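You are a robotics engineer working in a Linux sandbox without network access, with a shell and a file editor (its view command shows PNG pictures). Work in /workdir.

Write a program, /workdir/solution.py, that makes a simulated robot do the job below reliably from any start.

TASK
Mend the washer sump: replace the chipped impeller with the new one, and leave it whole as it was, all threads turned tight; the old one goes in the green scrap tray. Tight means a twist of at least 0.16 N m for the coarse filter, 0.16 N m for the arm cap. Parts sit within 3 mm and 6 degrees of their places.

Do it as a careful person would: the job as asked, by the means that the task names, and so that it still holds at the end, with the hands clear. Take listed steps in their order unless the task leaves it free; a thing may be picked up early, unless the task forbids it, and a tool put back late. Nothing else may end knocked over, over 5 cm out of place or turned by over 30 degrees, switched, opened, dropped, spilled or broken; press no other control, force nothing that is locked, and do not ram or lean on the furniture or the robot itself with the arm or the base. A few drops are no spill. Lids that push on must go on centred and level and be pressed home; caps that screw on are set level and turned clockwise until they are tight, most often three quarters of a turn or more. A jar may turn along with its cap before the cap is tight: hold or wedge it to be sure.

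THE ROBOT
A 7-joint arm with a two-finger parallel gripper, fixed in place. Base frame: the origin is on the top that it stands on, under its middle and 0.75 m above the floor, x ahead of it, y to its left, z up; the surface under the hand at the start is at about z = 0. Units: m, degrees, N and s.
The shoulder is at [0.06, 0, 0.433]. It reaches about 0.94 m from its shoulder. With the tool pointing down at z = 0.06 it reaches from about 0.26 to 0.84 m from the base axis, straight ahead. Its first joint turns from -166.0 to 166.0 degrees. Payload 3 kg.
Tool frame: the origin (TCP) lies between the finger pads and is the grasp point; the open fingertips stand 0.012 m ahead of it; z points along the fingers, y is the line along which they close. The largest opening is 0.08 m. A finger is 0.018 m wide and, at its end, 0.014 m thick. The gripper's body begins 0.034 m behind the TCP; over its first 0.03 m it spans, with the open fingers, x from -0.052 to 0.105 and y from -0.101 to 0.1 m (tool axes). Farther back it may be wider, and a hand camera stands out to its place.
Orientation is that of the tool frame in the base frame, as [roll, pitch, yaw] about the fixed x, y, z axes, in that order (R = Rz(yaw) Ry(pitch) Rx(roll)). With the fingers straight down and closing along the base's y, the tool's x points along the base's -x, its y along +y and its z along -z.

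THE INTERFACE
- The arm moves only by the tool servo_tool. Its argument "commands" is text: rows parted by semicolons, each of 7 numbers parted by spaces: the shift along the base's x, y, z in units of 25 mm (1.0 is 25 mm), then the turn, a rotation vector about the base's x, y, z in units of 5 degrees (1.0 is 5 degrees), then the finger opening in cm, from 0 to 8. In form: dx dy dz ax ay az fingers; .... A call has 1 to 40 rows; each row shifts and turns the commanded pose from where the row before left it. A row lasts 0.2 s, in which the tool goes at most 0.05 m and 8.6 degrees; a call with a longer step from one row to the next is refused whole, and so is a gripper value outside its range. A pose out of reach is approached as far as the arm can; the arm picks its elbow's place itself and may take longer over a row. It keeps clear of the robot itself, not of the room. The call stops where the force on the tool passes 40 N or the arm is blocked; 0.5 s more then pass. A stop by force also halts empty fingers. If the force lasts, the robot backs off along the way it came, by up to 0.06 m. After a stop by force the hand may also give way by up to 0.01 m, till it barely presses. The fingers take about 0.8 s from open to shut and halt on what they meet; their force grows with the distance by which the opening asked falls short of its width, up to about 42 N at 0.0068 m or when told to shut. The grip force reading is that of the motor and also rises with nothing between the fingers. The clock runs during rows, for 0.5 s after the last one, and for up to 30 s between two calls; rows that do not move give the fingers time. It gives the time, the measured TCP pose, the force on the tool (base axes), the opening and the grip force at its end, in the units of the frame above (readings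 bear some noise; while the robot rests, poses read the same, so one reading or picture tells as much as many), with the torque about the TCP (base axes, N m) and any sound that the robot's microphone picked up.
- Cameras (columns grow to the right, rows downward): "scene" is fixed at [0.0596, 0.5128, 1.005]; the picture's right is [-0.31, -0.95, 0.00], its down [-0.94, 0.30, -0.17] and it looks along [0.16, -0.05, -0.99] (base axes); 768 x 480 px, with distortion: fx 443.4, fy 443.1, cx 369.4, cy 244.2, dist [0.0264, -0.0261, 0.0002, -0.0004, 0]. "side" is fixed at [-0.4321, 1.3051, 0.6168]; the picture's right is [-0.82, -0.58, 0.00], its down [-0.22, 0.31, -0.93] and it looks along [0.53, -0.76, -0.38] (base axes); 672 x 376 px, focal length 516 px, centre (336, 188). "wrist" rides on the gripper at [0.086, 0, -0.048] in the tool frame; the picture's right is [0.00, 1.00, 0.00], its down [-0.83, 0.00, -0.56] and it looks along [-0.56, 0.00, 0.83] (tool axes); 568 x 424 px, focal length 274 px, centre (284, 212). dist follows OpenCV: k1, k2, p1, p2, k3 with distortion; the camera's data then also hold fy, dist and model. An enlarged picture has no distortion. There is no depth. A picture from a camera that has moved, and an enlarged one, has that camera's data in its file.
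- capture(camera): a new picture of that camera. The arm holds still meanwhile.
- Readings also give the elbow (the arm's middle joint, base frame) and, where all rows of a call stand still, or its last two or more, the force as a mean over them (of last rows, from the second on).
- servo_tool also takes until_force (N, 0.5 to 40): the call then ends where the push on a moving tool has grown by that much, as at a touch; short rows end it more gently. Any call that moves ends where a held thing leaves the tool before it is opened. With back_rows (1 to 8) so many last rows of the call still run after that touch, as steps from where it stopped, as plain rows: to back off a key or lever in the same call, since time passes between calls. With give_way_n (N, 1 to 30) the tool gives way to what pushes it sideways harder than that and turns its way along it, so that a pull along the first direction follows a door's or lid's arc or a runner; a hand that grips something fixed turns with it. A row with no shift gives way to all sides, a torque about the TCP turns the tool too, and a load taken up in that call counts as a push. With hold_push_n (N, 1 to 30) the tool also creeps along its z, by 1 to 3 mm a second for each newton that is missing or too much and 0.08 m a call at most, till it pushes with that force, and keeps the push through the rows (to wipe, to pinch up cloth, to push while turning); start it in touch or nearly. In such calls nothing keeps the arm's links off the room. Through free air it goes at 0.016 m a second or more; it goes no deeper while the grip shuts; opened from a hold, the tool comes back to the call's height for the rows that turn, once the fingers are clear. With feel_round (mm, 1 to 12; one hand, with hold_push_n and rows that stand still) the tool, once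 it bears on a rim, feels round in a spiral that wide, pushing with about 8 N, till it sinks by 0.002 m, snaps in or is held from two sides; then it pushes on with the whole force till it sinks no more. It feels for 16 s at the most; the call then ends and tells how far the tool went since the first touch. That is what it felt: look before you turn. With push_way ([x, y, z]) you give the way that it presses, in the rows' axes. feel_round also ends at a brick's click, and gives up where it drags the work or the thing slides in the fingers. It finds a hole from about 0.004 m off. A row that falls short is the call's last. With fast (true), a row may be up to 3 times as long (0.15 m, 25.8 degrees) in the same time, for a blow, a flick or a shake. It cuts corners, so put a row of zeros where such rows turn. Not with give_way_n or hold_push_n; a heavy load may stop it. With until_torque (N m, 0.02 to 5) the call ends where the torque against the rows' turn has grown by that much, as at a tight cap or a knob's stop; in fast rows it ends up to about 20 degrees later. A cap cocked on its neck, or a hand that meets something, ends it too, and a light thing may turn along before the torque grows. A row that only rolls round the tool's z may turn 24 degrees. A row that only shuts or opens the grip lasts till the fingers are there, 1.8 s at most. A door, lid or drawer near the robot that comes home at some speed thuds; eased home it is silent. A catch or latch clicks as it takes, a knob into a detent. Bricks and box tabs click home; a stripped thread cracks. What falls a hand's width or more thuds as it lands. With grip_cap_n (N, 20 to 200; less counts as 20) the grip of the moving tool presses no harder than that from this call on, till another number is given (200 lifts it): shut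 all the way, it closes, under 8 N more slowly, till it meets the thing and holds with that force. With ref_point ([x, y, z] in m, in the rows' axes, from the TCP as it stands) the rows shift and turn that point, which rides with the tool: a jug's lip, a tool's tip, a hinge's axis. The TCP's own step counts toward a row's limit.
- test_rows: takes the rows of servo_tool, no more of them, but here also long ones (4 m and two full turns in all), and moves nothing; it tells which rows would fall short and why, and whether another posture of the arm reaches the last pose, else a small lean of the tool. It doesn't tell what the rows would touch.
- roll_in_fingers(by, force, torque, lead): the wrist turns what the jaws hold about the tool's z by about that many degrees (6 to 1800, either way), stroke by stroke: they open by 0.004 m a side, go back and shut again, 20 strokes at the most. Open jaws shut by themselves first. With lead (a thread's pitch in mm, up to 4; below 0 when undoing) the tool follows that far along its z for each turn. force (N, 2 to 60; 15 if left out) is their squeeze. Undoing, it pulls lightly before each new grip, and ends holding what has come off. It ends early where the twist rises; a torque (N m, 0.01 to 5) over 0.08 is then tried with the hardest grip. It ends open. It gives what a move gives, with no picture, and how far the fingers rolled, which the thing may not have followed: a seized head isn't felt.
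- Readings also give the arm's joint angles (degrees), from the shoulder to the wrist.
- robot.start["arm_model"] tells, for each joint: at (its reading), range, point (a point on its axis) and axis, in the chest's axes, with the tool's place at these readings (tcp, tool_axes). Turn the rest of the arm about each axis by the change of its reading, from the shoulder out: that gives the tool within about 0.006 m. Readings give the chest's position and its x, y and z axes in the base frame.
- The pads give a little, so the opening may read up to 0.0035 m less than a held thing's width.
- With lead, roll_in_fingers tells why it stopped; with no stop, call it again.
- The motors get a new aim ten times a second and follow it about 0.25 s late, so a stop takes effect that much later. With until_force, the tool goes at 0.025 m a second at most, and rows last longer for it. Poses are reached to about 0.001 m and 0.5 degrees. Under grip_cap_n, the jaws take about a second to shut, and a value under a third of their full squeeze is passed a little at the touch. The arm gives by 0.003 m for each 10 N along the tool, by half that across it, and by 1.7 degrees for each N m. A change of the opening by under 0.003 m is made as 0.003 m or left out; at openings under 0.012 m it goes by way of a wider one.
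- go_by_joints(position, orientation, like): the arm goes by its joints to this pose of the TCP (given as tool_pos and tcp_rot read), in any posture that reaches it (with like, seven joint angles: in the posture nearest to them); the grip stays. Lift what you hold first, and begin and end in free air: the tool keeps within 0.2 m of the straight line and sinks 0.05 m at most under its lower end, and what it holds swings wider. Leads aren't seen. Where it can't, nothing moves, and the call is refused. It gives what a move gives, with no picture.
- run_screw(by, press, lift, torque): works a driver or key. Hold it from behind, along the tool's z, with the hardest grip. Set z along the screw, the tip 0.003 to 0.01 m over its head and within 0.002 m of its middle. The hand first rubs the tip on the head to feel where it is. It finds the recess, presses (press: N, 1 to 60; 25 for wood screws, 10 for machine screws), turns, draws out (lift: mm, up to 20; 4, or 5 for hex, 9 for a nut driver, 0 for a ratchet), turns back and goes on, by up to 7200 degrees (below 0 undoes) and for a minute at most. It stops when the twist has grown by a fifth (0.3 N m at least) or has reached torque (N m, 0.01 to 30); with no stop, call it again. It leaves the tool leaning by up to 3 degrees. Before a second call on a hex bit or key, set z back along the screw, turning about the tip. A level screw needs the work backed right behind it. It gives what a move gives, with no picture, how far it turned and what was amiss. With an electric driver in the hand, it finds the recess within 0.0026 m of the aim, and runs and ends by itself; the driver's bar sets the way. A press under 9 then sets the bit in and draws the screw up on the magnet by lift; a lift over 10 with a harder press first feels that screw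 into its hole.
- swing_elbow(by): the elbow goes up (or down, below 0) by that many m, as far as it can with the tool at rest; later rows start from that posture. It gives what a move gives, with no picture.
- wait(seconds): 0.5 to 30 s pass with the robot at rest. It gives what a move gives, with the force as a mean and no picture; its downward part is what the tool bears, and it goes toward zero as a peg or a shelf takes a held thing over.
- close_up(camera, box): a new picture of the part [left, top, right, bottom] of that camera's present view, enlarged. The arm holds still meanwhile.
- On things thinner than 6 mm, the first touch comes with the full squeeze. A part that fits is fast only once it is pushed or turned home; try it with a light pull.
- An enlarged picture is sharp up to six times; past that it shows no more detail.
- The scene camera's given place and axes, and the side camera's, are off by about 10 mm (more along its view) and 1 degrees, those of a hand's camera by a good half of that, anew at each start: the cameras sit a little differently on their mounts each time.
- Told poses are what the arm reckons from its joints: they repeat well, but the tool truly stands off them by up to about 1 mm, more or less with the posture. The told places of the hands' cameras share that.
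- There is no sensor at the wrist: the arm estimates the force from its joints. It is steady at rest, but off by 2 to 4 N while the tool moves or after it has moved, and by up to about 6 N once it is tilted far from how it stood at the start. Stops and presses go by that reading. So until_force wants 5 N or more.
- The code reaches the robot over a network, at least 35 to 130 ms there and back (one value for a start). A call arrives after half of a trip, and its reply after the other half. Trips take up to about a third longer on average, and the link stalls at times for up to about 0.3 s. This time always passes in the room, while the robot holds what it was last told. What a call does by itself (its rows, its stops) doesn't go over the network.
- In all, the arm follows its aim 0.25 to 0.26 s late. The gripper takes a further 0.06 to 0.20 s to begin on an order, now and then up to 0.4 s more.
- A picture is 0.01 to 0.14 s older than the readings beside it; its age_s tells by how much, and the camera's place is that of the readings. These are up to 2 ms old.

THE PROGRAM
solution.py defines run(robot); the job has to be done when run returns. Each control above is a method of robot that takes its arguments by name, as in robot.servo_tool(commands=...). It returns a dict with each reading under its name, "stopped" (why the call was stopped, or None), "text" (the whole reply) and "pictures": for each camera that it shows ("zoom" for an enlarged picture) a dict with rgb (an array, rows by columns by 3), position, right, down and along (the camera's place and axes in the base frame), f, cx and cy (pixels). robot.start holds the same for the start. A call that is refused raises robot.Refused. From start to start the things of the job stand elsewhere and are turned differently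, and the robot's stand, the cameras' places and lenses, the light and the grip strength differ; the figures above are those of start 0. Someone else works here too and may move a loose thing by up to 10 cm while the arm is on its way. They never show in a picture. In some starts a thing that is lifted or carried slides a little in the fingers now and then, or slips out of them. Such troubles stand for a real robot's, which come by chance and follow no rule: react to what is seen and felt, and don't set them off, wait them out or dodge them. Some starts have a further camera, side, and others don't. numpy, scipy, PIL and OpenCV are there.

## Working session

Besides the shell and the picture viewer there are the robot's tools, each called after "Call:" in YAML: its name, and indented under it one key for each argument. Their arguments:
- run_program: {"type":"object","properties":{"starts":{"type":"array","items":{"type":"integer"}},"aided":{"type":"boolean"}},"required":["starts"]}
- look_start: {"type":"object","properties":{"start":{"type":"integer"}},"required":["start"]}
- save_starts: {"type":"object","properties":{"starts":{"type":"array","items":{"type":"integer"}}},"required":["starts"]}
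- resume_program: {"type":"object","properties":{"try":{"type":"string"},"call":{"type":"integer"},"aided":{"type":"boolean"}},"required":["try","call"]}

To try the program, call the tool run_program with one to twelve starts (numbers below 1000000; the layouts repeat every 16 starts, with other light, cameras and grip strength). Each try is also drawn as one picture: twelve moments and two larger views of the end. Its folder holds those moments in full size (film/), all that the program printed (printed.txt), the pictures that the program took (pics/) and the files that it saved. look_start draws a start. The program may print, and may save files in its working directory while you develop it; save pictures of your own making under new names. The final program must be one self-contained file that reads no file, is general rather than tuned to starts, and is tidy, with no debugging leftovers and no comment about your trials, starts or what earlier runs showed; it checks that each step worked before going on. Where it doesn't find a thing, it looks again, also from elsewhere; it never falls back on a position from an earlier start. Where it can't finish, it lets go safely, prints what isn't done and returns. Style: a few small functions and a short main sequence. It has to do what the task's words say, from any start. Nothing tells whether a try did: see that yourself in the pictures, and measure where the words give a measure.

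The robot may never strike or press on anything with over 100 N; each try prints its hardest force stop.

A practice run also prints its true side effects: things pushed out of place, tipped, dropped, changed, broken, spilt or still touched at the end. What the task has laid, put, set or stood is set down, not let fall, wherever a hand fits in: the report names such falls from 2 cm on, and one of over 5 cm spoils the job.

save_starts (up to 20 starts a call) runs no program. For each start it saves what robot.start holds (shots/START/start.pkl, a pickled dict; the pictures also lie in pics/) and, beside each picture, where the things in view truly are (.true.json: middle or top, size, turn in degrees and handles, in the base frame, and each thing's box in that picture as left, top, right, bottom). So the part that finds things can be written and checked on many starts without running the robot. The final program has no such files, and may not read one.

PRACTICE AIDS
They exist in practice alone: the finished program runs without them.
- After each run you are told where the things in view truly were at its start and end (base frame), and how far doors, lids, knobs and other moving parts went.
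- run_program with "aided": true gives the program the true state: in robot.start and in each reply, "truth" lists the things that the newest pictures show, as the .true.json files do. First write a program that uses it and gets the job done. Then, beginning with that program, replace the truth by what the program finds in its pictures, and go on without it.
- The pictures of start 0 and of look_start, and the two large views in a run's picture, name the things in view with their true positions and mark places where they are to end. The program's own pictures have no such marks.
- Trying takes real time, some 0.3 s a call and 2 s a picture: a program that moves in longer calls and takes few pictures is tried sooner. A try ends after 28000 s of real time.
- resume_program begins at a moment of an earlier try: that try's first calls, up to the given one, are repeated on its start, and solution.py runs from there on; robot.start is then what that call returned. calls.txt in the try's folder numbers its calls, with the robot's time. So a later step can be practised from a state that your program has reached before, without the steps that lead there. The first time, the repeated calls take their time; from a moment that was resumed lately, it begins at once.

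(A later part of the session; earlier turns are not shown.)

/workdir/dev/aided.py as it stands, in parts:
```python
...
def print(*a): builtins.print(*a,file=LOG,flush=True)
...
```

```bash
cd /workdir; ls runs/017_start1; for d in runs/017*; do echo == $d; grep -E "STOP|MOVED|SLID|LOST|GAVE|felt|Error|twist" $d/log.txt | cut -c1-200; done
```

```text
calls.txt
film
film.png
log.txt
pics
printed.txt
solution.py
== runs/017_start1
   SLID arm cap [-1.  -0.4 -4.6] 0
   SLID spray arm [ 0.2 -2.7  0.7] 0
   SLID fine filter [-2.3 -0.7  0.8] 1
   STOP [-0.1725 -0.094   0.0418] stopped in row 5: the force on the tool passed its limit at 40 N (the readings are from after the stop); the commanded pose is now the measured one 0.0296 []
    LOST new impeller [-0.172 -0.094  0.025] rel [  0.    0.3 225.1] yaw 150.0 tilt 0 w 0.0296 t 321.3
   felt [-2.  -2.6  1.7] stopped in row 11: it sank and bears again, or is held from two sides; the commanded pose is now the measured one
   felt [ 0.3 -4.7  0.8] None
   SUMP MOVED [ 0.004 -0.001  0.07 ] -1.0 385.2
GAVE UP
== runs/017_start2
   STOP [-0.224  -0.17    0.1586] stopped in row 15: the held thing left the tool; the commanded pose is now the measured one 0.0 []
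    LOST bearing ring [-0.1954 -0.1354  0.025 ] rel [-33.4 -27.1 225.4] yaw 4.0 tilt 0 w 0.0602 t 170.6
   SLID bearing ring [ 0.   0.2 -2.8] 0
   STOP [1.000e-04 2.430e-02 1.461e-01] stopped in row 4: the held thing left the tool; the commanded pose is now the measured one 0.0 []
    LOST flat sieve [ 0.0005 -0.0004  0.08  ] rel [-23.   25.5 168.6] yaw 0.0 tilt 0 w 0.04 t 282.0
   STOP [-0.2082 -0.2714  0.1721] stopped in row 5: the held thing left the tool; the commanded pose is now the measured one 0.039 []
    LOST coarse filter [-0.1409 -0.2705  0.024 ] rel [ -0.6 -65.8 226.2] yaw 209.0 tilt 84 w 0.0749 t 444.5
GAVE UP
== runs/017_start3
   MOVED coarse filter [-0.2054 -0.27    0.    ] -> [-0.2095 -0.2698  0.0005] 181.0 0 look 0
   roll 335.0 the twist at the wrist rose to the torque asked for
   twist [-0.12, 0.31, -0.06] stopped in row 3: the torque grew by the amount asked; the commanded pose is now the measured one
   roll 87.0 the twist at the wrist rose to the torque asked for
   twist [-0.07, 0.15, -0.16] stopped in row 4: the torque grew by the amount asked; the commanded pose is now the measured one
== runs/017_start5
   felt [-1.1 -1.  -0.1] stopped in row 11: it sank and bears again, or is held from two sides; the commanded pose is now the measured one
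   MOVED coarse filter [-0.163 -0.27   0.   ] -> [-0.167  -0.27    0.0005] 188.0 0 look 0
   roll 351.0 the twist at the wrist rose to the torque asked for
   twist [0.02, -0.25, -0.08] stopped in row 3: the torque grew by the amount asked; the commanded pose is now the measured one
   felt [-3.7 -2.5 -0.2] stopped in row 11: it sank and bears again, or is held from two sides; the commanded pose is now the measured one
   SUMP MOVED [ 0.003 -0.002  0.07 ] -1.0 513.2
GAVE UP
== runs/017_start6
   STOP [0.0003 0.0253 0.1541] stopped in row 4: the held thing left the tool; the commanded pose is now the measured one 0.0 []
    LOST flat sieve [0.001 0.001 0.084] rel [-22.6  23.8 165.1] yaw 0.0 tilt 3 w 0.0399 t 264.1
   MOVED flat sieve [0.001 0.001 0.072] -> [0.001 0.001 0.072] 0.0 3 look 0
   MOVED flat sieve [0.001 0.001 0.072] -> [0.001 0.001 0.072] 0.0 3 look 1
   SLID new impeller [-0.3  0.5 -4.2] 0
   STOP [ 0.004 -0.036  0.084] stopped in row 20: the force on the tool passed its limit at 40 N (the readings are from after the stop); the commanded pose is now the measured one 0.057 []
    LOST fine filter [ 0.003 -0.036  0.053] rel [ -0.7   0.8 197.5] yaw 0.0 tilt 0 w 0.0801 t 407.5
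   roll 350.0 the twist at the wrist rose to the torque asked for
   twist [-0.17, -0.17, -0.18] stopped in row 3: the torque grew by the amount asked; the commanded pose is now the measured one
   roll 64.0 the twist at the wrist rose to the torque asked for
   twist [-0.13, 0.1, 0.15] None
== runs/017_start7
   MOVED coarse filter [-0.2054 -0.27    0.    ] -> [-0.2095 -0.2698  0.0005] 181.0 0 look 0
   roll 335.0 the twist at the wrist rose to the torque asked for
   twist [0.12, -0.12, -0.01] stopped in row 3: the torque grew by the amount asked; the commanded pose is now the measured one
   roll 135.0 the twist at the wrist rose to the torque asked for
   twist [0.14, 0.07, -0.07] stopped in row 3: the torque grew by the amount asked; the commanded pose is now the measured one
```

```bash
cd /workdir && ls . dev runs && cat dev/aided.py
```

```text
.:
dev
pics
runs
shots
solution.py
start0

dev:
aided.py
arm.py
base.py
mont.py
rect.py

runs:
002_start4
003_start4
004_start4
005_start4
006_start4
007_start4
008_start4
009_start4
010_start4
011_start4
012_start4
013_start4
014_start4
015_start4
016_start1
016_start2
016_start3
016_start5
017_start1
017_start2
017_start3
017_start5
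017_start6
017_start7
import numpy as np
import cv2
from scipy.spatial.transform import Rotation as Rot

UP = np.array([0.0, 0.0, 1.0])
def turn(axis, deg):
    return Rot.from_rotvec(np.asarray(axis, float) * np.radians(deg)).as_matrix()
def wrap(deg, low=-180.0):
    return (deg - low) % 360.0 + low
def heading(v):
    return np.degrees(np.arctan2(v[1], v[0]))
def downward(yaw, lean=0.0):
    return turn(UP, yaw) @ np.diag([1.0, -1.0, -1.0]) @ turn([0, 1, 0], lean)

class Arm:
    def __init__(self, robot):
        self.robot = robot
        self.shoulder = np.array(robot.start["arm_model"]["point"][0]) * [1, 1, 0] if 'arm_model' in robot.start else np.array([0.06,0,0])
        self.opening = 0.08
        self.note(robot.start, True)
    def note(self, reply, new_aim=False):
        self.now = reply
        self.p = np.array(reply["tool_pos"], float)
        self.R = Rot.from_euler("xyz", reply["tcp_rot"], degrees=True).as_matrix()
        if new_aim or reply["stopped"]:
            self.aim = self.p, self.R
        return reply
    def path(self, p, R, step):
        p0, R0 = self.aim
        h0, h1 = heading(p0 - self.shoulder), heading(p - self.shoulder)
        r0, r1 = np.hypot(*(p0 - self.shoulder)[:2]), np.hypot(*(p - self.shoulder)[:2])
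        y0, y1 = heading(R0[:, 1]) + 90, heading(R[:, 1]) + 90
        swing = wrap(h1 - h0)
        spin = wrap(y1 - h1, 45) - wrap(y0 - h0, -self.now["joint angles"][6]) + swing
        rest = Rot.from_matrix(R0.T @ turn(UP, -spin) @ R).as_rotvec()
        length = np.linalg.norm([r1 - r0, np.radians(swing) * max(r0, r1), p[2] - p0[2]])
        n = int(np.ceil(max(length / step, (abs(spin) + np.degrees(np.linalg.norm(rest))) / 8, 1)))
        for s in np.arange(1, n + 1) / n:
            spot = self.shoulder + turn(UP, h0 + s * swing) @ [r0 + s * (r1 - r0), 0, p0[2] + s * (p[2] - p0[2])]
            yield spot, turn(UP, s * spin) @ R0 @ Rot.from_rotvec(s * rest).as_matrix()
    def go(self, p=None, R=None, opening=None, step=0.03, rest=0, **options):
        p = self.aim[0] if p is None else np.asarray(p, float)
        R = self.aim[1] if R is None else R
        self.opening = self.opening if opening is None else opening
        poses = list(self.path(p, R, step)) + [(p, R)] * rest
        for first in range(0, len(poses), 40):
            rows = []
            for spot, frame in poses[first:first + 40]:
                shift = (spot - self.aim[0]) / 0.025
                twist = Rot.from_matrix(frame @ self.aim[1].T).as_rotvec(degrees=True) / 5
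                rows.append(" ".join(f"{x:.4f}" for x in (*shift, *twist, self.opening * 100)))
                self.aim = spot, frame
            if self.note(self.robot.servo_tool(commands=";".join(rows), **options))["stopped"]:
                return False
        if np.linalg.norm(self.p-p)>0.006 and not options:
            self.now['stopped']='SHORT %s %s'%(self.p-p,self.now['joint angles']); self.aim=self.p,self.R; return False
        return True
    def straighten(self):
        j=self.now['joint angles']
        if abs(j[2])>35:
            p,R=self.aim
            h=heading(p-self.shoulder); e=Rot.from_matrix(R).as_euler('xyz',degrees=True)
            self.note(self.robot.go_by_joints(position=p.tolist(),orientation=e.tolist(),like=[h,10,0,150,0,20,wrap(h+180-e[2],-225)]))
            self.aim=p,R
            print('   straightened',j,self.now['joint angles'])

PARTS={ # seat u,v,foot, height, tcp above foot, open, turn, lean, lift
'arm cap':(.076,0,.116,.018,.014,.05,0,0,.135),
'spray arm':(.076,0,.098,.017,.015,.07,90,0,.135),
'bearing ring':(.076,0,.072,.026,.024,.06,0,0,.135),
'coarse filter':(.004,-.036,.024,.071,.072,.075,0,0,.10),
'fine filter':(.004,-.036,.024,.058,.0605,.08,0,0,.10),
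'flat sieve':(0,0,.068,.024,.021,.04,90,8,.135),
'pump cover':(-.072,0,.026,.039,.038,.04,0,0,.085),
'chipped impeller':(-.072,0,.020,.025,.0275,.03,0,0,.085),
'new impeller':(-.072,0,.020,.025,.0275,.03,0,0,.085)}
LOG=open('log.txt','w')
import builtins
def print(*a): builtins.print(*a,file=LOG,flush=True)
def run(robot):
    A=Arm(robot)
    T={t['name']:t for t in robot.start['truth']}
    s=T['flat sieve']; yaw=s['yaw']; c=np.array(s['centre'])*[1,1,0]
    if yaw==-135: c=np.array([0.4716,0.0191,0])
    M=turn(UP,yaw); P=lambda u,v,z: c+M@[u,v,z]; L=lambda p: np.round(M.T@(np.array(p)-c),4)
    us=L(A.shoulder)[0]
    slots={'arm cap':(us-.67,-.27,0),'spray arm':(us-.55,-.38,0),'bearing ring':(us-.59,-.27,0),'coarse filter':(us-.51,-.27,0),'fine filter':(us-.43,-.27,0),'flat sieve':(.262,.02,.012),'pump cover':(us-.35,-.27,0)}
    def see(name,cam='wrist'):
        last=[robot.capture(camera=cam)['truth']]
        for t in last[0]:
            if t['name']=='washer sump' and np.hypot(*L(t['centre'])[:2])>0.003: print('   SUMP MOVED',L(t['centre']),t['yaw']-yaw,A.now['t']); raise SystemExit
        for t in last[0]:
            if t['name']==name: return t
    def state(name,tag):
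        t=see(name) or see(name,'scene')
        if t is None: print('   ',tag,name,'unseen'); return None
        print('   ',tag,name,L(t['centre']),'rel',np.round(A.R.T@(t['centre']-A.p)*1000,1),'yaw',t['yaw']-yaw,'tilt',t['tilt'],'w',A.now['gripper_width'],'t',A.now['t']); return t
    class Lost(Exception): pass
    def go(*a,**k):
        if not A.go(*a,**k):
            if 'until_force' not in k or 'changed by as much' not in A.now['stopped']:
                print('   STOP',L(A.p),A.now['stopped'],A.now['gripper_width'],[l for l in A.now['text'].splitlines() if 'sound' in l]); raise Lost
    def over(p,R,z,opening=None):
        go(np.r_[A.aim[0][:2],max(z,A.aim[0][2])],step=0.02); go(np.r_[p[:2],z],R,opening)
    def offs(name): return M@[0,.025,0] if name=='flat sieve' else np.zeros(3)
    def grab(name,foot,R):
        u,v,z,h,g,op,tr,ln,lift=PARTS[name]
        p=foot+offs(name)+g*UP
        go(p+.02*UP,R); go(p,R,step=0.006,rest=1,until_force=12); go(opening=0,rest=2)
    def pick(name,guess,R):
        u,v,z,h,g,op,tr,ln,lift=PARTS[name]
        over(guess+offs(name),R,0.22,op); A.straighten()
        for i in range(3):
            t=see(name) or see(name,'scene')
            foot=np.array(t['centre'])-h/2*UP
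            if name=='flat sieve' or name=='spray arm': R=downward(t['yaw']-90+tr,ln)
            d=np.hypot(*(foot-guess)[:2])
            if d>0.004 or t['tilt']>2: print('   MOVED',name,L(guess),'->',L(foot),t['yaw']-yaw,t['tilt'],'look',i)
            guess=foot
            if i and d<0.004: break
            go(foot+offs(name)+(g+0.07)*UP,R)
        grab(name,foot,R); return R
    def carry(name,foot,R,clear):
        u,v,z,h,g,op,tr,ln,lift=PARTS[name]
        print('  lift',name,'from',L(A.p),'t',A.now['t'])
        over(foot+offs(name),R,clear+g); t=state(name,'carried')
        rel=(t['centre']-h/2*UP-A.p)+offs(name)+g*UP
        if np.abs(rel).max()>0.0018 or t['tilt']>1: print('   SLID',name,np.round(rel*1000,1),t['tilt'])
        rel[np.abs(rel)<0.0018]=0
        return foot+offs(name)+g*UP-rel
    def setdown(name,p,R,op):
        go(p+0.012*UP,R); go(p-0.008*UP,R,step=0.002,until_force=7); go(opening=op,rest=1)
    def tighten(lead):
        for i in range(3):
            r=A.note(robot.roll_in_fingers(by=1300,lead=lead,force=25,torque=0.25),True); print('   roll',r['fingers rolled'],r['stopped'])
            if r['stopped']: break
        go(opening=0,rest=2); A.go(R=turn(UP,-30)@A.aim[1],until_torque=0.6); print('   twist',A.now['ft_torque'],A.now['stopped'])
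    def place(name,guess,fit):
      for attempt in range(3):
        u,v,z,h,g,op,tr,ln,lift=PARTS[name]; R0=downward(yaw-90+tr,ln); seat=P(u,v,z)
        try:
            if attempt or fit: pick(name,guess,R0)
            else:
                over(seat+offs(name),R0,0.2,op); A.straighten(); grab(name,seat,R0)
                if name in ('arm cap','coarse filter'):
                    for i in range(3):
                        r=A.note(robot.roll_in_fingers(by=-1300,lead=-3,force=25),True); print('   unroll',r['fingers rolled'],r['stopped'])
                        if r['stopped']: break
                    go(A.p+0.004*UP); go(R=R0)
            if fit:
                p=carry(name,seat,R0,lift); go(p+(lift-z-0.002)*UP,R0,rest=1); go(p-0.005*UP,step=0.004,until_force=12)
                print('   seat error',np.round((A.p-p)*1000,1))
                if A.p[2]-p[2]>0.0025 and name not in ('arm cap','coarse filter'):
                    A.go(step=1,rest=10,hold_push_n=10,feel_round=4); A.aim=A.p,A.R; print('   felt',np.round((A.p-p)*1000,1),A.now['stopped'])
                if name in ('arm cap','coarse filter'): tighten(3 if name=='arm cap' else 4)
                go(opening=op,rest=1); go(A.p+0.05*UP); state(name,'fitted')
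            else:
                if name=='chipped impeller':
                    t=see('scrap tray','scene') or T['scrap tray']; slots[name]=tuple(L(t['top']))
                setdown(name,carry(name,P(*slots[name]),R0,lift),R0,op)
            return
        except Lost:
            A.go(opening=op,rest=3); A.go(np.r_[A.p[:2],0.25]); t=state(name,'LOST')
            if t is None or t['tilt']>20: raise
            guess=np.array(t['centre'])-h/2*UP
    names=list(PARTS)
    try:
        for n in names[:8]: place(n,None,False)
        place('new impeller',np.array(T['new impeller']['centre'])-.0125*UP,True)
        for n in names[6::-1]: place(n,P(*slots[n]),True)
    except (Lost,SystemExit): print('GAVE UP')
    A.go(np.r_[A.p[:2],0.25])
```

```bash
cd /workdir && cat dev/base.py dev/rect.py dev/mont.py; ls shots/0 shots/0/pics; cat shots/0/pics/000_scene.true.json | head -150
```

```text
import numpy as np, cv2
from scipy.spatial.transform import Rotation as Rot

def down(yaw, tilt=0.0):
    """tool x points along heading yaw (deg), z down"""
    a=np.radians(yaw); x=np.array([np.cos(a),np.sin(a),0]); z=np.array([0,0,-1.]); y=np.cross(z,x)
    R=np.c_[x,y,z]
    return R@Rot.from_euler('y',tilt,degrees=True).as_matrix()

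class Arm:
    def __init__(s,robot):
        s.r=robot; s.last=robot.start; s.g=8.0
    @property
    def p(s): return np.array(s.last['tool_pos'],float)
    @property
    def R(s): return Rot.from_euler('xyz',s.last['tcp_rot'],degrees=True).as_matrix()
    def rows(s,d,rv,n,g):
        return ['%.4f %.4f %.4f %.4f %.4f %.4f %.2f'%(*(d/n/0.025),*(rv/n/5),g)]*n
    def go(s,p=None,R=None,g=None,step=0.03,astep=8,hold=0,**kw):
        if g is not None: s.g=g
        d=np.zeros(3) if p is None else np.array(p)-s.p
        rv=np.zeros(3) if R is None else Rot.from_matrix(R@s.R.T).as_rotvec(degrees=True)
        n=max(1,int(np.ceil(max(np.linalg.norm(d)/step,np.linalg.norm(rv)/astep))))
        n=min(n,40-hold)
        rows=s.rows(d,rv,n,s.g)+s.rows(np.zeros(3),np.zeros(3),1,s.g)*hold
        s.last=s.r.servo_tool(commands=';'.join(rows),**kw)
        return s.last
    def show(s,tag=''):
        l=s.last
        print(tag,'t',l['t'],'p',l['tool_pos'],'r',l['tcp_rot'],'F',l['ft_force'],'T',l['ft_torque'],'w',l['gripper_width'],l['gripper_force'],'stop',l['stopped'], 'J',l.get('joint angles'))

class Sump:
    def __init__(s,c,yaw):
        s.c=np.array([c[0],c[1],0.]); s.yaw=yaw; a=np.radians(yaw)
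        s.u=np.array([np.cos(a),np.sin(a),0]); s.v=np.array([-np.sin(a),np.cos(a),0])
    def P(s,u,v,z): return s.c+u*s.u+v*s.v+[0,0,z]
    def R(s,turn=0,tilt=0): return down(s.yaw-90+turn,tilt)
    def loc(s,p):
        d=np.array(p)-s.c; return np.round([d@s.u,d@s.v,d[2]],4)
def truth(r,S=None,only=None):
    for t in r.get('truth') or []:
        c=t.get("centre",t.get("top"))
        if t["name"] in ("leaflet","dishwasher sump board","scrap tray") or (only and not any(o in t["name"] for o in only)): continue
        print('     ',t['name'],S.loc(c) if S else c,t['size'],t['yaw'],t.get('tilt'),t.get('foot_top_z'))
def zoom_at(robot,A,p,half=0.04):
    """close-up about world point p"""
    R=A.R; c=A.p+R@[0.086,0,-0.048]
    rt=R@[0,1,0]; dn=R@[-0.8273,0,-0.5616]; al=R@[-0.5616,0,0.8273]
    d=np.array(p)-c; z=d@al; x=284+274*(d@rt)/z; y=212+274*(d@dn)/z
    h=min(211,max(36,274*half/z)); w=h*568/424
    x=np.clip(x,w,568-w); y=np.clip(y,h,424-h)
    return robot.close_up(camera='wrist',box=[int(x-w),int(y-h),int(x+w),int(y+h)])
def gj(A,p,R):
    h=np.degrees(np.arctan2(p[1],p[0]-0.06)); e=Rot.from_matrix(R).as_euler('xyz',degrees=True)
    j7=(h+180-e[2]+209)%360-209
    A.last=A.r.go_by_joints(position=[float(x) for x in p],orientation=[float(x) for x in e],like=[h,10,0,150,0,20,j7])
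def park(A,S,u,v,z,turn,g,name):
    A.go(np.r_[A.p[:2],0.22]); A.go(S.P(u,v,0.22),S.R(turn)); 
    A.go(S.P(u,v,z+0.012),S.R(turn)); A.go(S.P(u,v,z-0.01),S.R(turn),step=0.002,until_force=6); A.show('touch')
    A.go(g=g,hold=2); A.go(A.p+[0,0,0.09])
    r=zoom_at(A.r,A,S.P(u,v,z/2),0.05); truth(r,S,[name])
    A.go(np.r_[A.p[:2],0.22])
def sh(A,S,tag):
    l=A.last; print(tag,S.loc(A.p)*1000,l['tcp_rot'],l.get('mean force',l['ft_force']),l['ft_torque'],l['gripper_width'],(l['stopped'] or '')[:50])
def fetch(A,S,u,v,z,R,g):
    A.go(np.r_[A.p[:2],0.2]); A.go(S.P(u,v,0.2),R,g=g); A.go(S.P(u,v,z+0.03),R,hold=1); A.go(S.P(u,v,z),R,step=0.006,hold=2,until_force=12)
    A.go(g=0,hold=2); sh(A,S,'grip'); A.go(np.r_[A.p[:2],0.22])
def put(A,S,u,v,z0,z1,R,name):
    A.go(S.P(u,v,0.22),R); A.go(S.P(u,v,z0),R,hold=2);  A.go(S.P(u,v,z0),R,hold=2); sh(A,S,'over')
    A.go(S.P(u,v,z1),R,step=0.003,until_force=12,hold=2); sh(A,S,'down')
    truth(A.r.capture(camera='wrist'),S,[name])
import pickle,json,numpy as np,cv2
exec(open('/workdir/dev/base.py').read())
def proj(pic,P):
    d=P-pic['position']; z=d@pic['along']; x=d@pic['right']/z; y=d@pic['down']/z
    if 'dist' in pic:
        k1,k2,p1,p2,k3=pic['dist']; r=x*x+y*y; s=1+k1*r+k2*r*r+k3*r**3
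        x,y=x*s+2*p1*x*y+p2*(r+2*x*x), y*s+p1*(r+2*y*y)+2*p2*x*y
    return pic['cx']+pic['f']*x, pic['cy']+pic.get('fy',pic['f'])*y
tiles=[]
for s in (0,1,2,3,5,8,14,15,12):
    d=pickle.load(open(f'/workdir/shots/{s}/start.pkl','rb')); t={x['name']:x for x in json.load(open(f'/workdir/shots/{s}/pics/000_scene.true.json'))['things']}
    S=Sump(t['flat sieve']['centre'],t['flat sieve']['yaw'])
    U,V=np.meshgrid(np.arange(-0.8,0.6,0.0025),np.arange(0.4,-0.65,-0.0025))
    P=S.c+U[...,None]*S.u+V[...,None]*S.v
    x,y=proj(d['pictures']['scene'],P)
    im=cv2.remap(d['pictures']['scene']['rgb'],x.astype('f4'),y.astype('f4'),cv2.INTER_LINEAR)
    im=(255*(im/255)**0.75).astype('u1')
    for u in np.arange(-0.8,0.6,0.1):
        for v in np.arange(0.4,-0.65,-0.1):
            cv2.circle(im,(int(round((u+0.8)/0.0025)),int(round((0.4-v)/0.0025))),3 if abs(u)+abs(v)<.01 else 1,(0,255,255),-1)
    sh=S.loc([0.06,0,0]); cv2.circle(im,(int((sh[0]+0.8)/0.0025),int((0.4-sh[1])/0.0025)),4,(255,0,255),-1)
    cv2.putText(im,str(s),(5,20),0,0.7,(255,255,0),2); tiles.append(im)
M=np.vstack([np.hstack(tiles[i:i+3]) for i in (0,3,6)]); cv2.imwrite('/workdir/pics/v.png',M[...,::-1])
import sys,glob,os
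from PIL import Image, ImageDraw
# mont.py run out cols [names...]   (wrist/zoom pictures are turned by 180 deg)
run=sorted(glob.glob(f'/workdir/runs/{sys.argv[1]}*'))[-1]; out=sys.argv[2]; cols=int(sys.argv[3]); names=sys.argv[4:]
fs=sorted(f for f in glob.glob(run+'/pics/*.png') if not os.path.basename(f).startswith('000'))
if names:
    if len(names)==1 and ':' in names[0]:
        a,b=names[0].split(':'); fs=fs[int(a or 0):int(b) if b else None]
    else: fs=[f for f in fs if any(os.path.basename(f).startswith(n) for n in names)]
sc=float(os.environ.get('SC',1))
w,h=int(568*sc),int(424*sc)
M=Image.new('RGB',(w*cols,h*((len(fs)+cols-1)//cols)))
for i,f in enumerate(fs):
    im=Image.open(f).convert('RGB')
    if im.size==(568,424): im=im.rotate(180)
    g=float(os.environ.get('GAMMA',1))
    if g!=1: im=im.point(lambda v:int(255*(v/255)**g))
    im=im.resize((w,h),Image.LANCZOS); ImageDraw.Draw(im).text((3,3),os.path.basename(f),fill=(255,255,0))
    M.paste(im,((i%cols)*w,(i//cols)*h))
M.save('/workdir/pics/'+out+'.png'); print(len(fs),M.size)
shots/0:
pics
start.pkl

shots/0/pics:
000_scene.json
000_scene.png
000_scene.true.json
000_side.json
000_side.png
000_side.true.json
000_wrist.json
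000_wrist.png
000_wrist.true.json
{"time_s": 0.0, "things": [{"name": "new impeller", "centre": [0.118, 0.57, 0.02], "size": [0.04, 0.04, 0.025], "yaw": -70.0, "tilt": 28, "foot_top_z": [-0.004, 0.043], "box": [329, 290, 347, 308]}, {"name": "flat sieve", "centre": [0.32, 0.347, 0.08], "size": [0.237, 0.158, 0.024], "yaw": -90.0, "tilt": 0, "foot_top_z": [0.068, 0.092], "box": [345, 128, 472, 227]}, {"name": "fine filter", "centre": [0.284, 0.343, 0.053], "size": [0.058, 0.058, 0.058], "yaw": -90.0, "tilt": 0, "foot_top_z": [0.024, 0.082], "box": [401, 179, 429, 205]}, {"name": "bearing ring", "centre": [0.32, 0.271, 0.085], "size": [0.038, 0.038, 0.026], "yaw": -90.0, "tilt": 0, "foot_top_z": [0.072, 0.098]}, {"name": "spray arm", "centre": [0.32, 0.271, 0.107], "size": [0.296, 0.048, 0.017], "yaw": -90.0, "tilt": 0, "foot_top_z": [0.098, 0.115], "box": [375, 135, 513, 186]}, {"name": "coarse filter", "centre": [0.284, 0.343, 0.06], "size": [0.052, 0.052, 0.071], "yaw": -90.0, "tilt": 0, "foot_top_z": [0.024, 0.095], "box": [403, 177, 428, 202]}, {"name": "arm cap", "centre": [0.32, 0.271, 0.125], "size": [0.032, 0.032, 0.018], "yaw": -90.0, "tilt": 0, "foot_top_z": [0.116, 0.134], "box": [437, 148, 454, 166]}, {"name": "scrap tray", "top": [0.285, 0.605, 0.016], "size": [0.104, 0.084], "yaw": 160.0}, {"name": "washer sump", "centre": [0.32, 0.347, 0.07], "size": [0.25, 0.17, 0.116], "yaw": -90.0, "tilt": 0, "foot_top_z": [0.012, 0.128], "box": [342, 125, 476, 235]}]}
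```

```bash
cd /workdir && ls runs/017_start3 runs/017_start3/pics | head -80; cat runs/017_start3/log.txt; cat runs/017_start3/pics/000_wrist.json; python -c "
import pickle
d=pickle.load(open('shots/0/start.pkl','rb'))
print(d.keys()); print({k:v for k,v in d.items() if k not in ('pictures',)})
for k,p in d['pictures'].items(): print(k,{a:b for a,b in p.items() if a!='rgb'})
"
```

```text
runs/017_start3:
calls.txt
film
film.png
log.txt
pics
printed.txt
solution.py

runs/017_start3/pics:
000_scene.json
000_scene.png
000_side.json
000_side.png
000_wrist.json
000_wrist.png
018_wrist.json
018_wrist.png
032_wrist.json
032_wrist.png
045_wrist.json
045_wrist.png
064_wrist.json
064_wrist.png
076_wrist.json
076_wrist.png
089_wrist.json
089_wrist.png
102_wrist.json
102_wrist.png
112_scene.json
112_scene.png
115_wrist.json
115_wrist.png
121_wrist.json
121_wrist.png
123_wrist.json
123_wrist.png
130_wrist.json
130_wrist.png
135_wrist.json
135_wrist.png
138_wrist.json
138_wrist.png
140_wrist.json
140_wrist.png
147_wrist.json
147_wrist.png
152_wrist.json
152_wrist.png
156_wrist.json
156_wrist.png
158_wrist.json
158_wrist.png
164_wrist.json
164_wrist.png
169_wrist.json
169_wrist.png
173_wrist.json
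173_wrist.png
175_wrist.json
175_wrist.png
181_wrist.json
181_wrist.png
187_wrist.json
187_wrist.png
190_wrist.json
190_wrist.png
192_wrist.json
192_wrist.png
198_wrist.json
198_wrist.png
208_wrist.json
208_wrist.png
211_wrist.json
211_wrist.png
213_wrist.json
213_wrist.png
219_wrist.json
219_wrist.png
   unroll -821.0 None
   unroll -360.0 it has come off its thread and is still held
  lift arm cap from [0.0762 0.0003 0.149 ] t 115.3
    carried arm cap [-0.3658 -0.2705  0.144 ] rel [ 0.4 -0.2  6.2] yaw 181.0 tilt 0 w 0.0311 t 121.3
  lift spray arm from [ 0.0769 -0.0004  0.1128] t 138.5
    carried spray arm [-0.2449 -0.3801  0.144 ] rel [-0.4  0.6  5.9] yaw 0.0 tilt 0 w 0.0473 t 144.5
  lift bearing ring from [0.0763 0.0001 0.0956] t 162.0
    carried bearing ring [-0.2845 -0.2698  0.148 ] rel [ 0.1 -0.4 10.6] yaw 0.0 tilt 0 w 0.037 t 167.8
   unroll -471.0 it has come off its thread and is still held
  lift coarse filter from [ 0.0042 -0.0362  0.1105] t 227.9
    carried coarse filter [-0.2053 -0.2698  0.136 ] rel [-0.   0.2 36.6] yaw 181.0 tilt 0 w 0.051 t 232.3
  lift fine filter from [ 0.0047 -0.0361  0.084 ] t 246.6
    carried fine filter [-0.1247 -0.2698  0.129 ] rel [-0.7 -0.1 31.1] yaw -1.0 tilt 0 w 0.0568 t 250.6
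  lift flat sieve from [0.0007 0.0253 0.0889] t 265.4
    carried flat sieve [0.2628 0.0202 0.147 ] rel [-1.3 24.9  8.6] yaw 0.0 tilt 0 w 0.0137 t 269.5
   straightened [62.6, 20.2, -49.3, 142.1, 33.5, 28.2, 30.0] [14.7, 12.4, -5.7, 143.7, 2.6, 24.1, 51.6]
  lift pump cover from [-0.0719 -0.0001  0.0639] t 287.3
    carried pump cover [-0.0455 -0.2698  0.105 ] rel [ 0.  -0.3 18.1] yaw 0.0 tilt 0 w 0.0188 t 291.3
  lift chipped impeller from [-0.0719 -0.0006  0.0476] t 306.2
    carried chipped impeller [-0.2498  0.0251  0.097 ] rel [-1.2 -0.4 14.7] yaw 0.0 tilt 1 w 0.014 t 309.7
  lift new impeller from [-0.1773 -0.1175  0.0401] t 324.0
    carried new impeller [-0.0709 -0.0011  0.097 ] rel [ 0.5 -0.5 15.2] yaw 298.0 tilt 0 w 0.0137 t 327.2
   seat error [0.2 0.1 0.3]
    fitted new impeller [-0.0716 -0.0004  0.033 ] rel [ 0.4  0.2 65.2] yaw 298.0 tilt 0 w 0.0297 t 334.5
  lift pump cover from [-0.0453 -0.2698  0.0389] t 345.1
    carried pump cover [-0.0716 -0.0004  0.104 ] rel [ 0.5 -0.1 19.2] yaw 0.0 tilt 0 w 0.0185 t 349.6
   seat error [-0.1 -0.3  1.9]
    fitted pump cover [-0.0716 -0.0004  0.047 ] rel [ 0.3 -0.6 68.4] yaw 0.0 tilt 0 w 0.0395 t 356.6
  lift flat sieve from [0.2619 0.0451 0.0328] t 367.6
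    carried flat sieve [ 0.0005 -0.0004  0.147 ] rel [-0.6 24.6  8.6] yaw 0.0 tilt 0 w 0.0137 t 372.4
   seat error [ 0.2  0.1 -0.4]
    fitted flat sieve [ 0.0005 -0.0004  0.08  ] rel [-7.6 24.  57.8] yaw 0.0 tilt 0 w 0.0398 t 380.0
  lift fine filter from [-0.1236 -0.2697  0.0606] t 390.4
    carried fine filter [ 0.0047 -0.0357  0.129 ] rel [-0.5 -0.4 30.9] yaw -1.0 tilt 0 w 0.0568 t 394.6
   seat error [ 0.6  0.2 -0.3]
    fitted fine filter [ 0.004 -0.035  0.053] rel [-2.   1.3 81.4] yaw -1.0 tilt 0 w 0.0798 t 402.7
   MOVED coarse filter [-0.2054 -0.27    0.    ] -> [-0.2095 -0.2698  0.0005] 181.0 0 look 0
  lift coarse filter from [-0.2087 -0.2703  0.0726] t 413.8
    carried coarse filter [ 0.0054 -0.0364  0.135 ] rel [-0.4  0.3 36.9] yaw 181.0 tilt 0 w 0.051 t 418.5
   seat error [-1.1  0.2  4.9]
   roll 335.0 the twist at the wrist rose to the torque asked for
   twist [-0.12, 0.31, -0.06] stopped in row 3: the torque grew by the amount asked; the commanded pose is now the measured one
    fitted coarse filter [ 0.0047 -0.0371  0.06  ] rel [-0.5  1.6 87. ] yaw 181.0 tilt 0 w 0.0748 t 465.9
  lift bearing ring from [-0.2846 -0.2706  0.0238] t 477.3
    carried bearing ring [0.0769 0.0011 0.148 ] rel [-0.9 -0.1 10.3] yaw 0.0 tilt 0 w 0.037 t 483.9
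   seat error [-0.6  0.  -0.1]
    fitted bearing ring [ 0.0769 -0.0004  0.085 ] rel [-0.1 -0.1 60.5] yaw 0.0 tilt 0 w 0.0602 t 491.4
  lift spray arm from [-0.2459 -0.3797  0.0158] t 503.6
    carried spray arm [ 0.0769 -0.0004  0.142 ] rel [0.2 0.4 7.4] yaw 0.0 tilt 0 w 0.0473 t 510.6
   seat error [-0.2 -0.5  0.6]
    fitted spray arm [ 0.0769 -0.0004  0.107 ] rel [-0.1  0.7 56.2] yaw 0.0 tilt 0 w 0.0703 t 517.0
  lift arm cap from [-0.3656 -0.2703  0.0143] t 529.4
    carried arm cap [0.0762 0.0004 0.144 ] rel [ 0.4 -0.2  5.5] yaw 181.0 tilt 0 w 0.0311 t 536.5
   seat error [-0.6 -0.6  7.5]
   roll 1010.0 None
   roll 87.0 the twist at the wrist rose to the torque asked for
   twist [-0.07, 0.15, -0.16] stopped in row 4: the torque grew by the amount asked; the commanded pose is now the measured one
    fitted arm cap [ 0.0776 -0.0011  0.125 ] rel [ 0.8 -0.6 54. ] yaw 182.0 tilt 0 w 0.0496 t 636.4
{"position": [0.3778, 0.0126, 0.3906], "right": [-0.0015, 1.0, -0.0006], "down": [0.8271, 0.0015, 0.5622], "along": [0.5622, 0.0004, -0.8271], "f": 273.9, "cx": 284.0, "cy": 212.0, "age_s": 0.089}dict_keys(['stopped', 'text', 't', 'tool_pos', 'tcp_rot', 'ft_force', 'ft_torque', 'gripper_width', 'gripper_force', 'joint angles', 'elbow', 'chest position', 'chest axes', 'pictures', 'arm_model'])
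{'stopped': None, 'text': 't: 0.0\ntool_pos: [0.07, 0.4122, 0.3991]\ntcp_rot: [179.9, 0.0, 180.0]\nft_force: [0.0, 0.0, 0.0]\nft_torque: [0.0, 0.0, 0.0]\ngripper_width: 0.0801\ngripper_force: 0.0\njoint angles: [66.7, -22.9, 21.1, 146.0, 9.8, 55.8, 80.8]\nelbow: [0.0119, -0.0362, 0.754]\nchest position: [-0.0001, 0.0001, 0.433]\nchest axes: [[1.0, 0.0004, 0.0], [-0.0004, 1.0, 0.0], [0.0, 0.0, 1.0]]', 't': 0.0, 'tool_pos': [0.07, 0.4122, 0.3991], 'tcp_rot': [179.9, 0.0, 180.0], 'ft_force': [0.0, 0.0, 0.0], 'ft_torque': [0.0, 0.0, 0.0], 'gripper_width': 0.0801, 'gripper_force': 0.0, 'joint angles': [66.7, -22.9, 21.1, 146.0, 9.8, 55.8, 80.8], 'elbow': [0.0119, -0.0362, 0.754], 'chest position': [-0.0001, 0.0001, 0.433], 'chest axes': [[1.0, 0.0004, 0.0], [-0.0004, 1.0, 0.0], [0.0, 0.0, 1.0]], 'arm_model': {'at': [66.73, -22.87, 21.13, 145.97, 9.79, 55.81, 80.79], 'range': [[-164.0, 164.0], [-99.0, 99.0], [-164.0, 164.0], [6.0, 174.0], [-164.0, 164.0], [-33.0, 179.0], [-209.0, 119.0]], 'point': [[0.06, 0.0, 0.0], [0.06, 0.0, 0.0], [0.0115, -0.1128, 0.2912], [0.0122, -0.0359, 0.3211], [0.0563, 0.3252, 0.1731], [0.0563, 0.3252, 0.1731], [0.0703, 0.4122, 0.0663]], 'axis': [[0.0, 0.0, 1.0], [-0.9187, 0.3951, 0.0], [-0.1535, -0.357, 0.9214], [-0.9881, 0.0634, -0.1401], [0.1319, 0.8175, -0.5607], [-0.9872, 0.1598, 0.0007], [-0.0004, 0.0017, -1.0]], 'slides': [False, False, False, False, False, False, False], 'tcp': [0.0703, 0.4124, -0.0337], 'tool_axes': [[-1.0, -0.0003, 0.0004], [-0.0003, 1.0, 0.0017], [-0.0004, 0.0017, -1.0]]}}
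scene {'position': array([0.0596, 0.5128, 1.005 ]), 'right': array([-0.3053, -0.9523,  0.    ]), 'down': array([-0.9382,  0.3007, -0.1714]), 'along': array([ 0.1632, -0.0523, -0.9852]), 'f': 443.4, 'cx': 369.4, 'cy': 244.2, 'fy': 443.1, 'dist': array([ 0.0264, -0.0261,  0.0002, -0.0004,  0.    ]), 'model': 'radial', 'age_s': 0.047}
wrist {'position': array([-0.0156,  0.4129,  0.4478]), 'right': array([6.e-04, 1.e+00, 3.e-04]), 'down': array([ 8.273e-01, -7.000e-04,  5.616e-01]), 'along': array([ 5.616e-01, -1.000e-04, -8.274e-01]), 'f': 273.9, 'cx': 284.0, 'cy': 212.0, 'age_s': 0.039}
side {'position': array([-0.4321,  1.3051,  0.6168]), 'right': array([-0.8164, -0.5775,  0.    ]), 'down': array([-0.2181,  0.3083, -0.9259]), 'along': array([ 0.5348, -0.7559, -0.3777]), 'f': 516.5, 'cx': 336.0, 'cy': 188.0, 'age_s': 0.074}
```

View /workdir/start0/pics/000_scene.png

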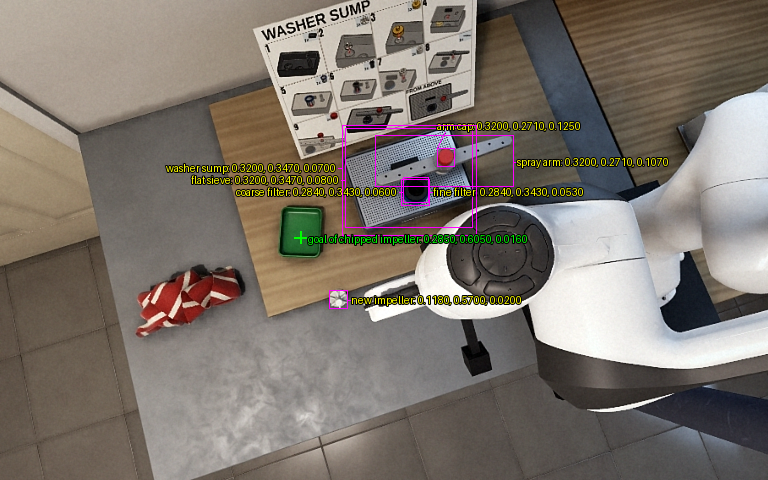

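```bash
cd /workdir && SC=0.8 python dev/mont.py 017_start3 m 4 0:16; SC=0.8 python dev/mont.py 017_start3 m2 4 16:33
```

```text
16 (1816, 1356)
17 (1816, 1695)
```

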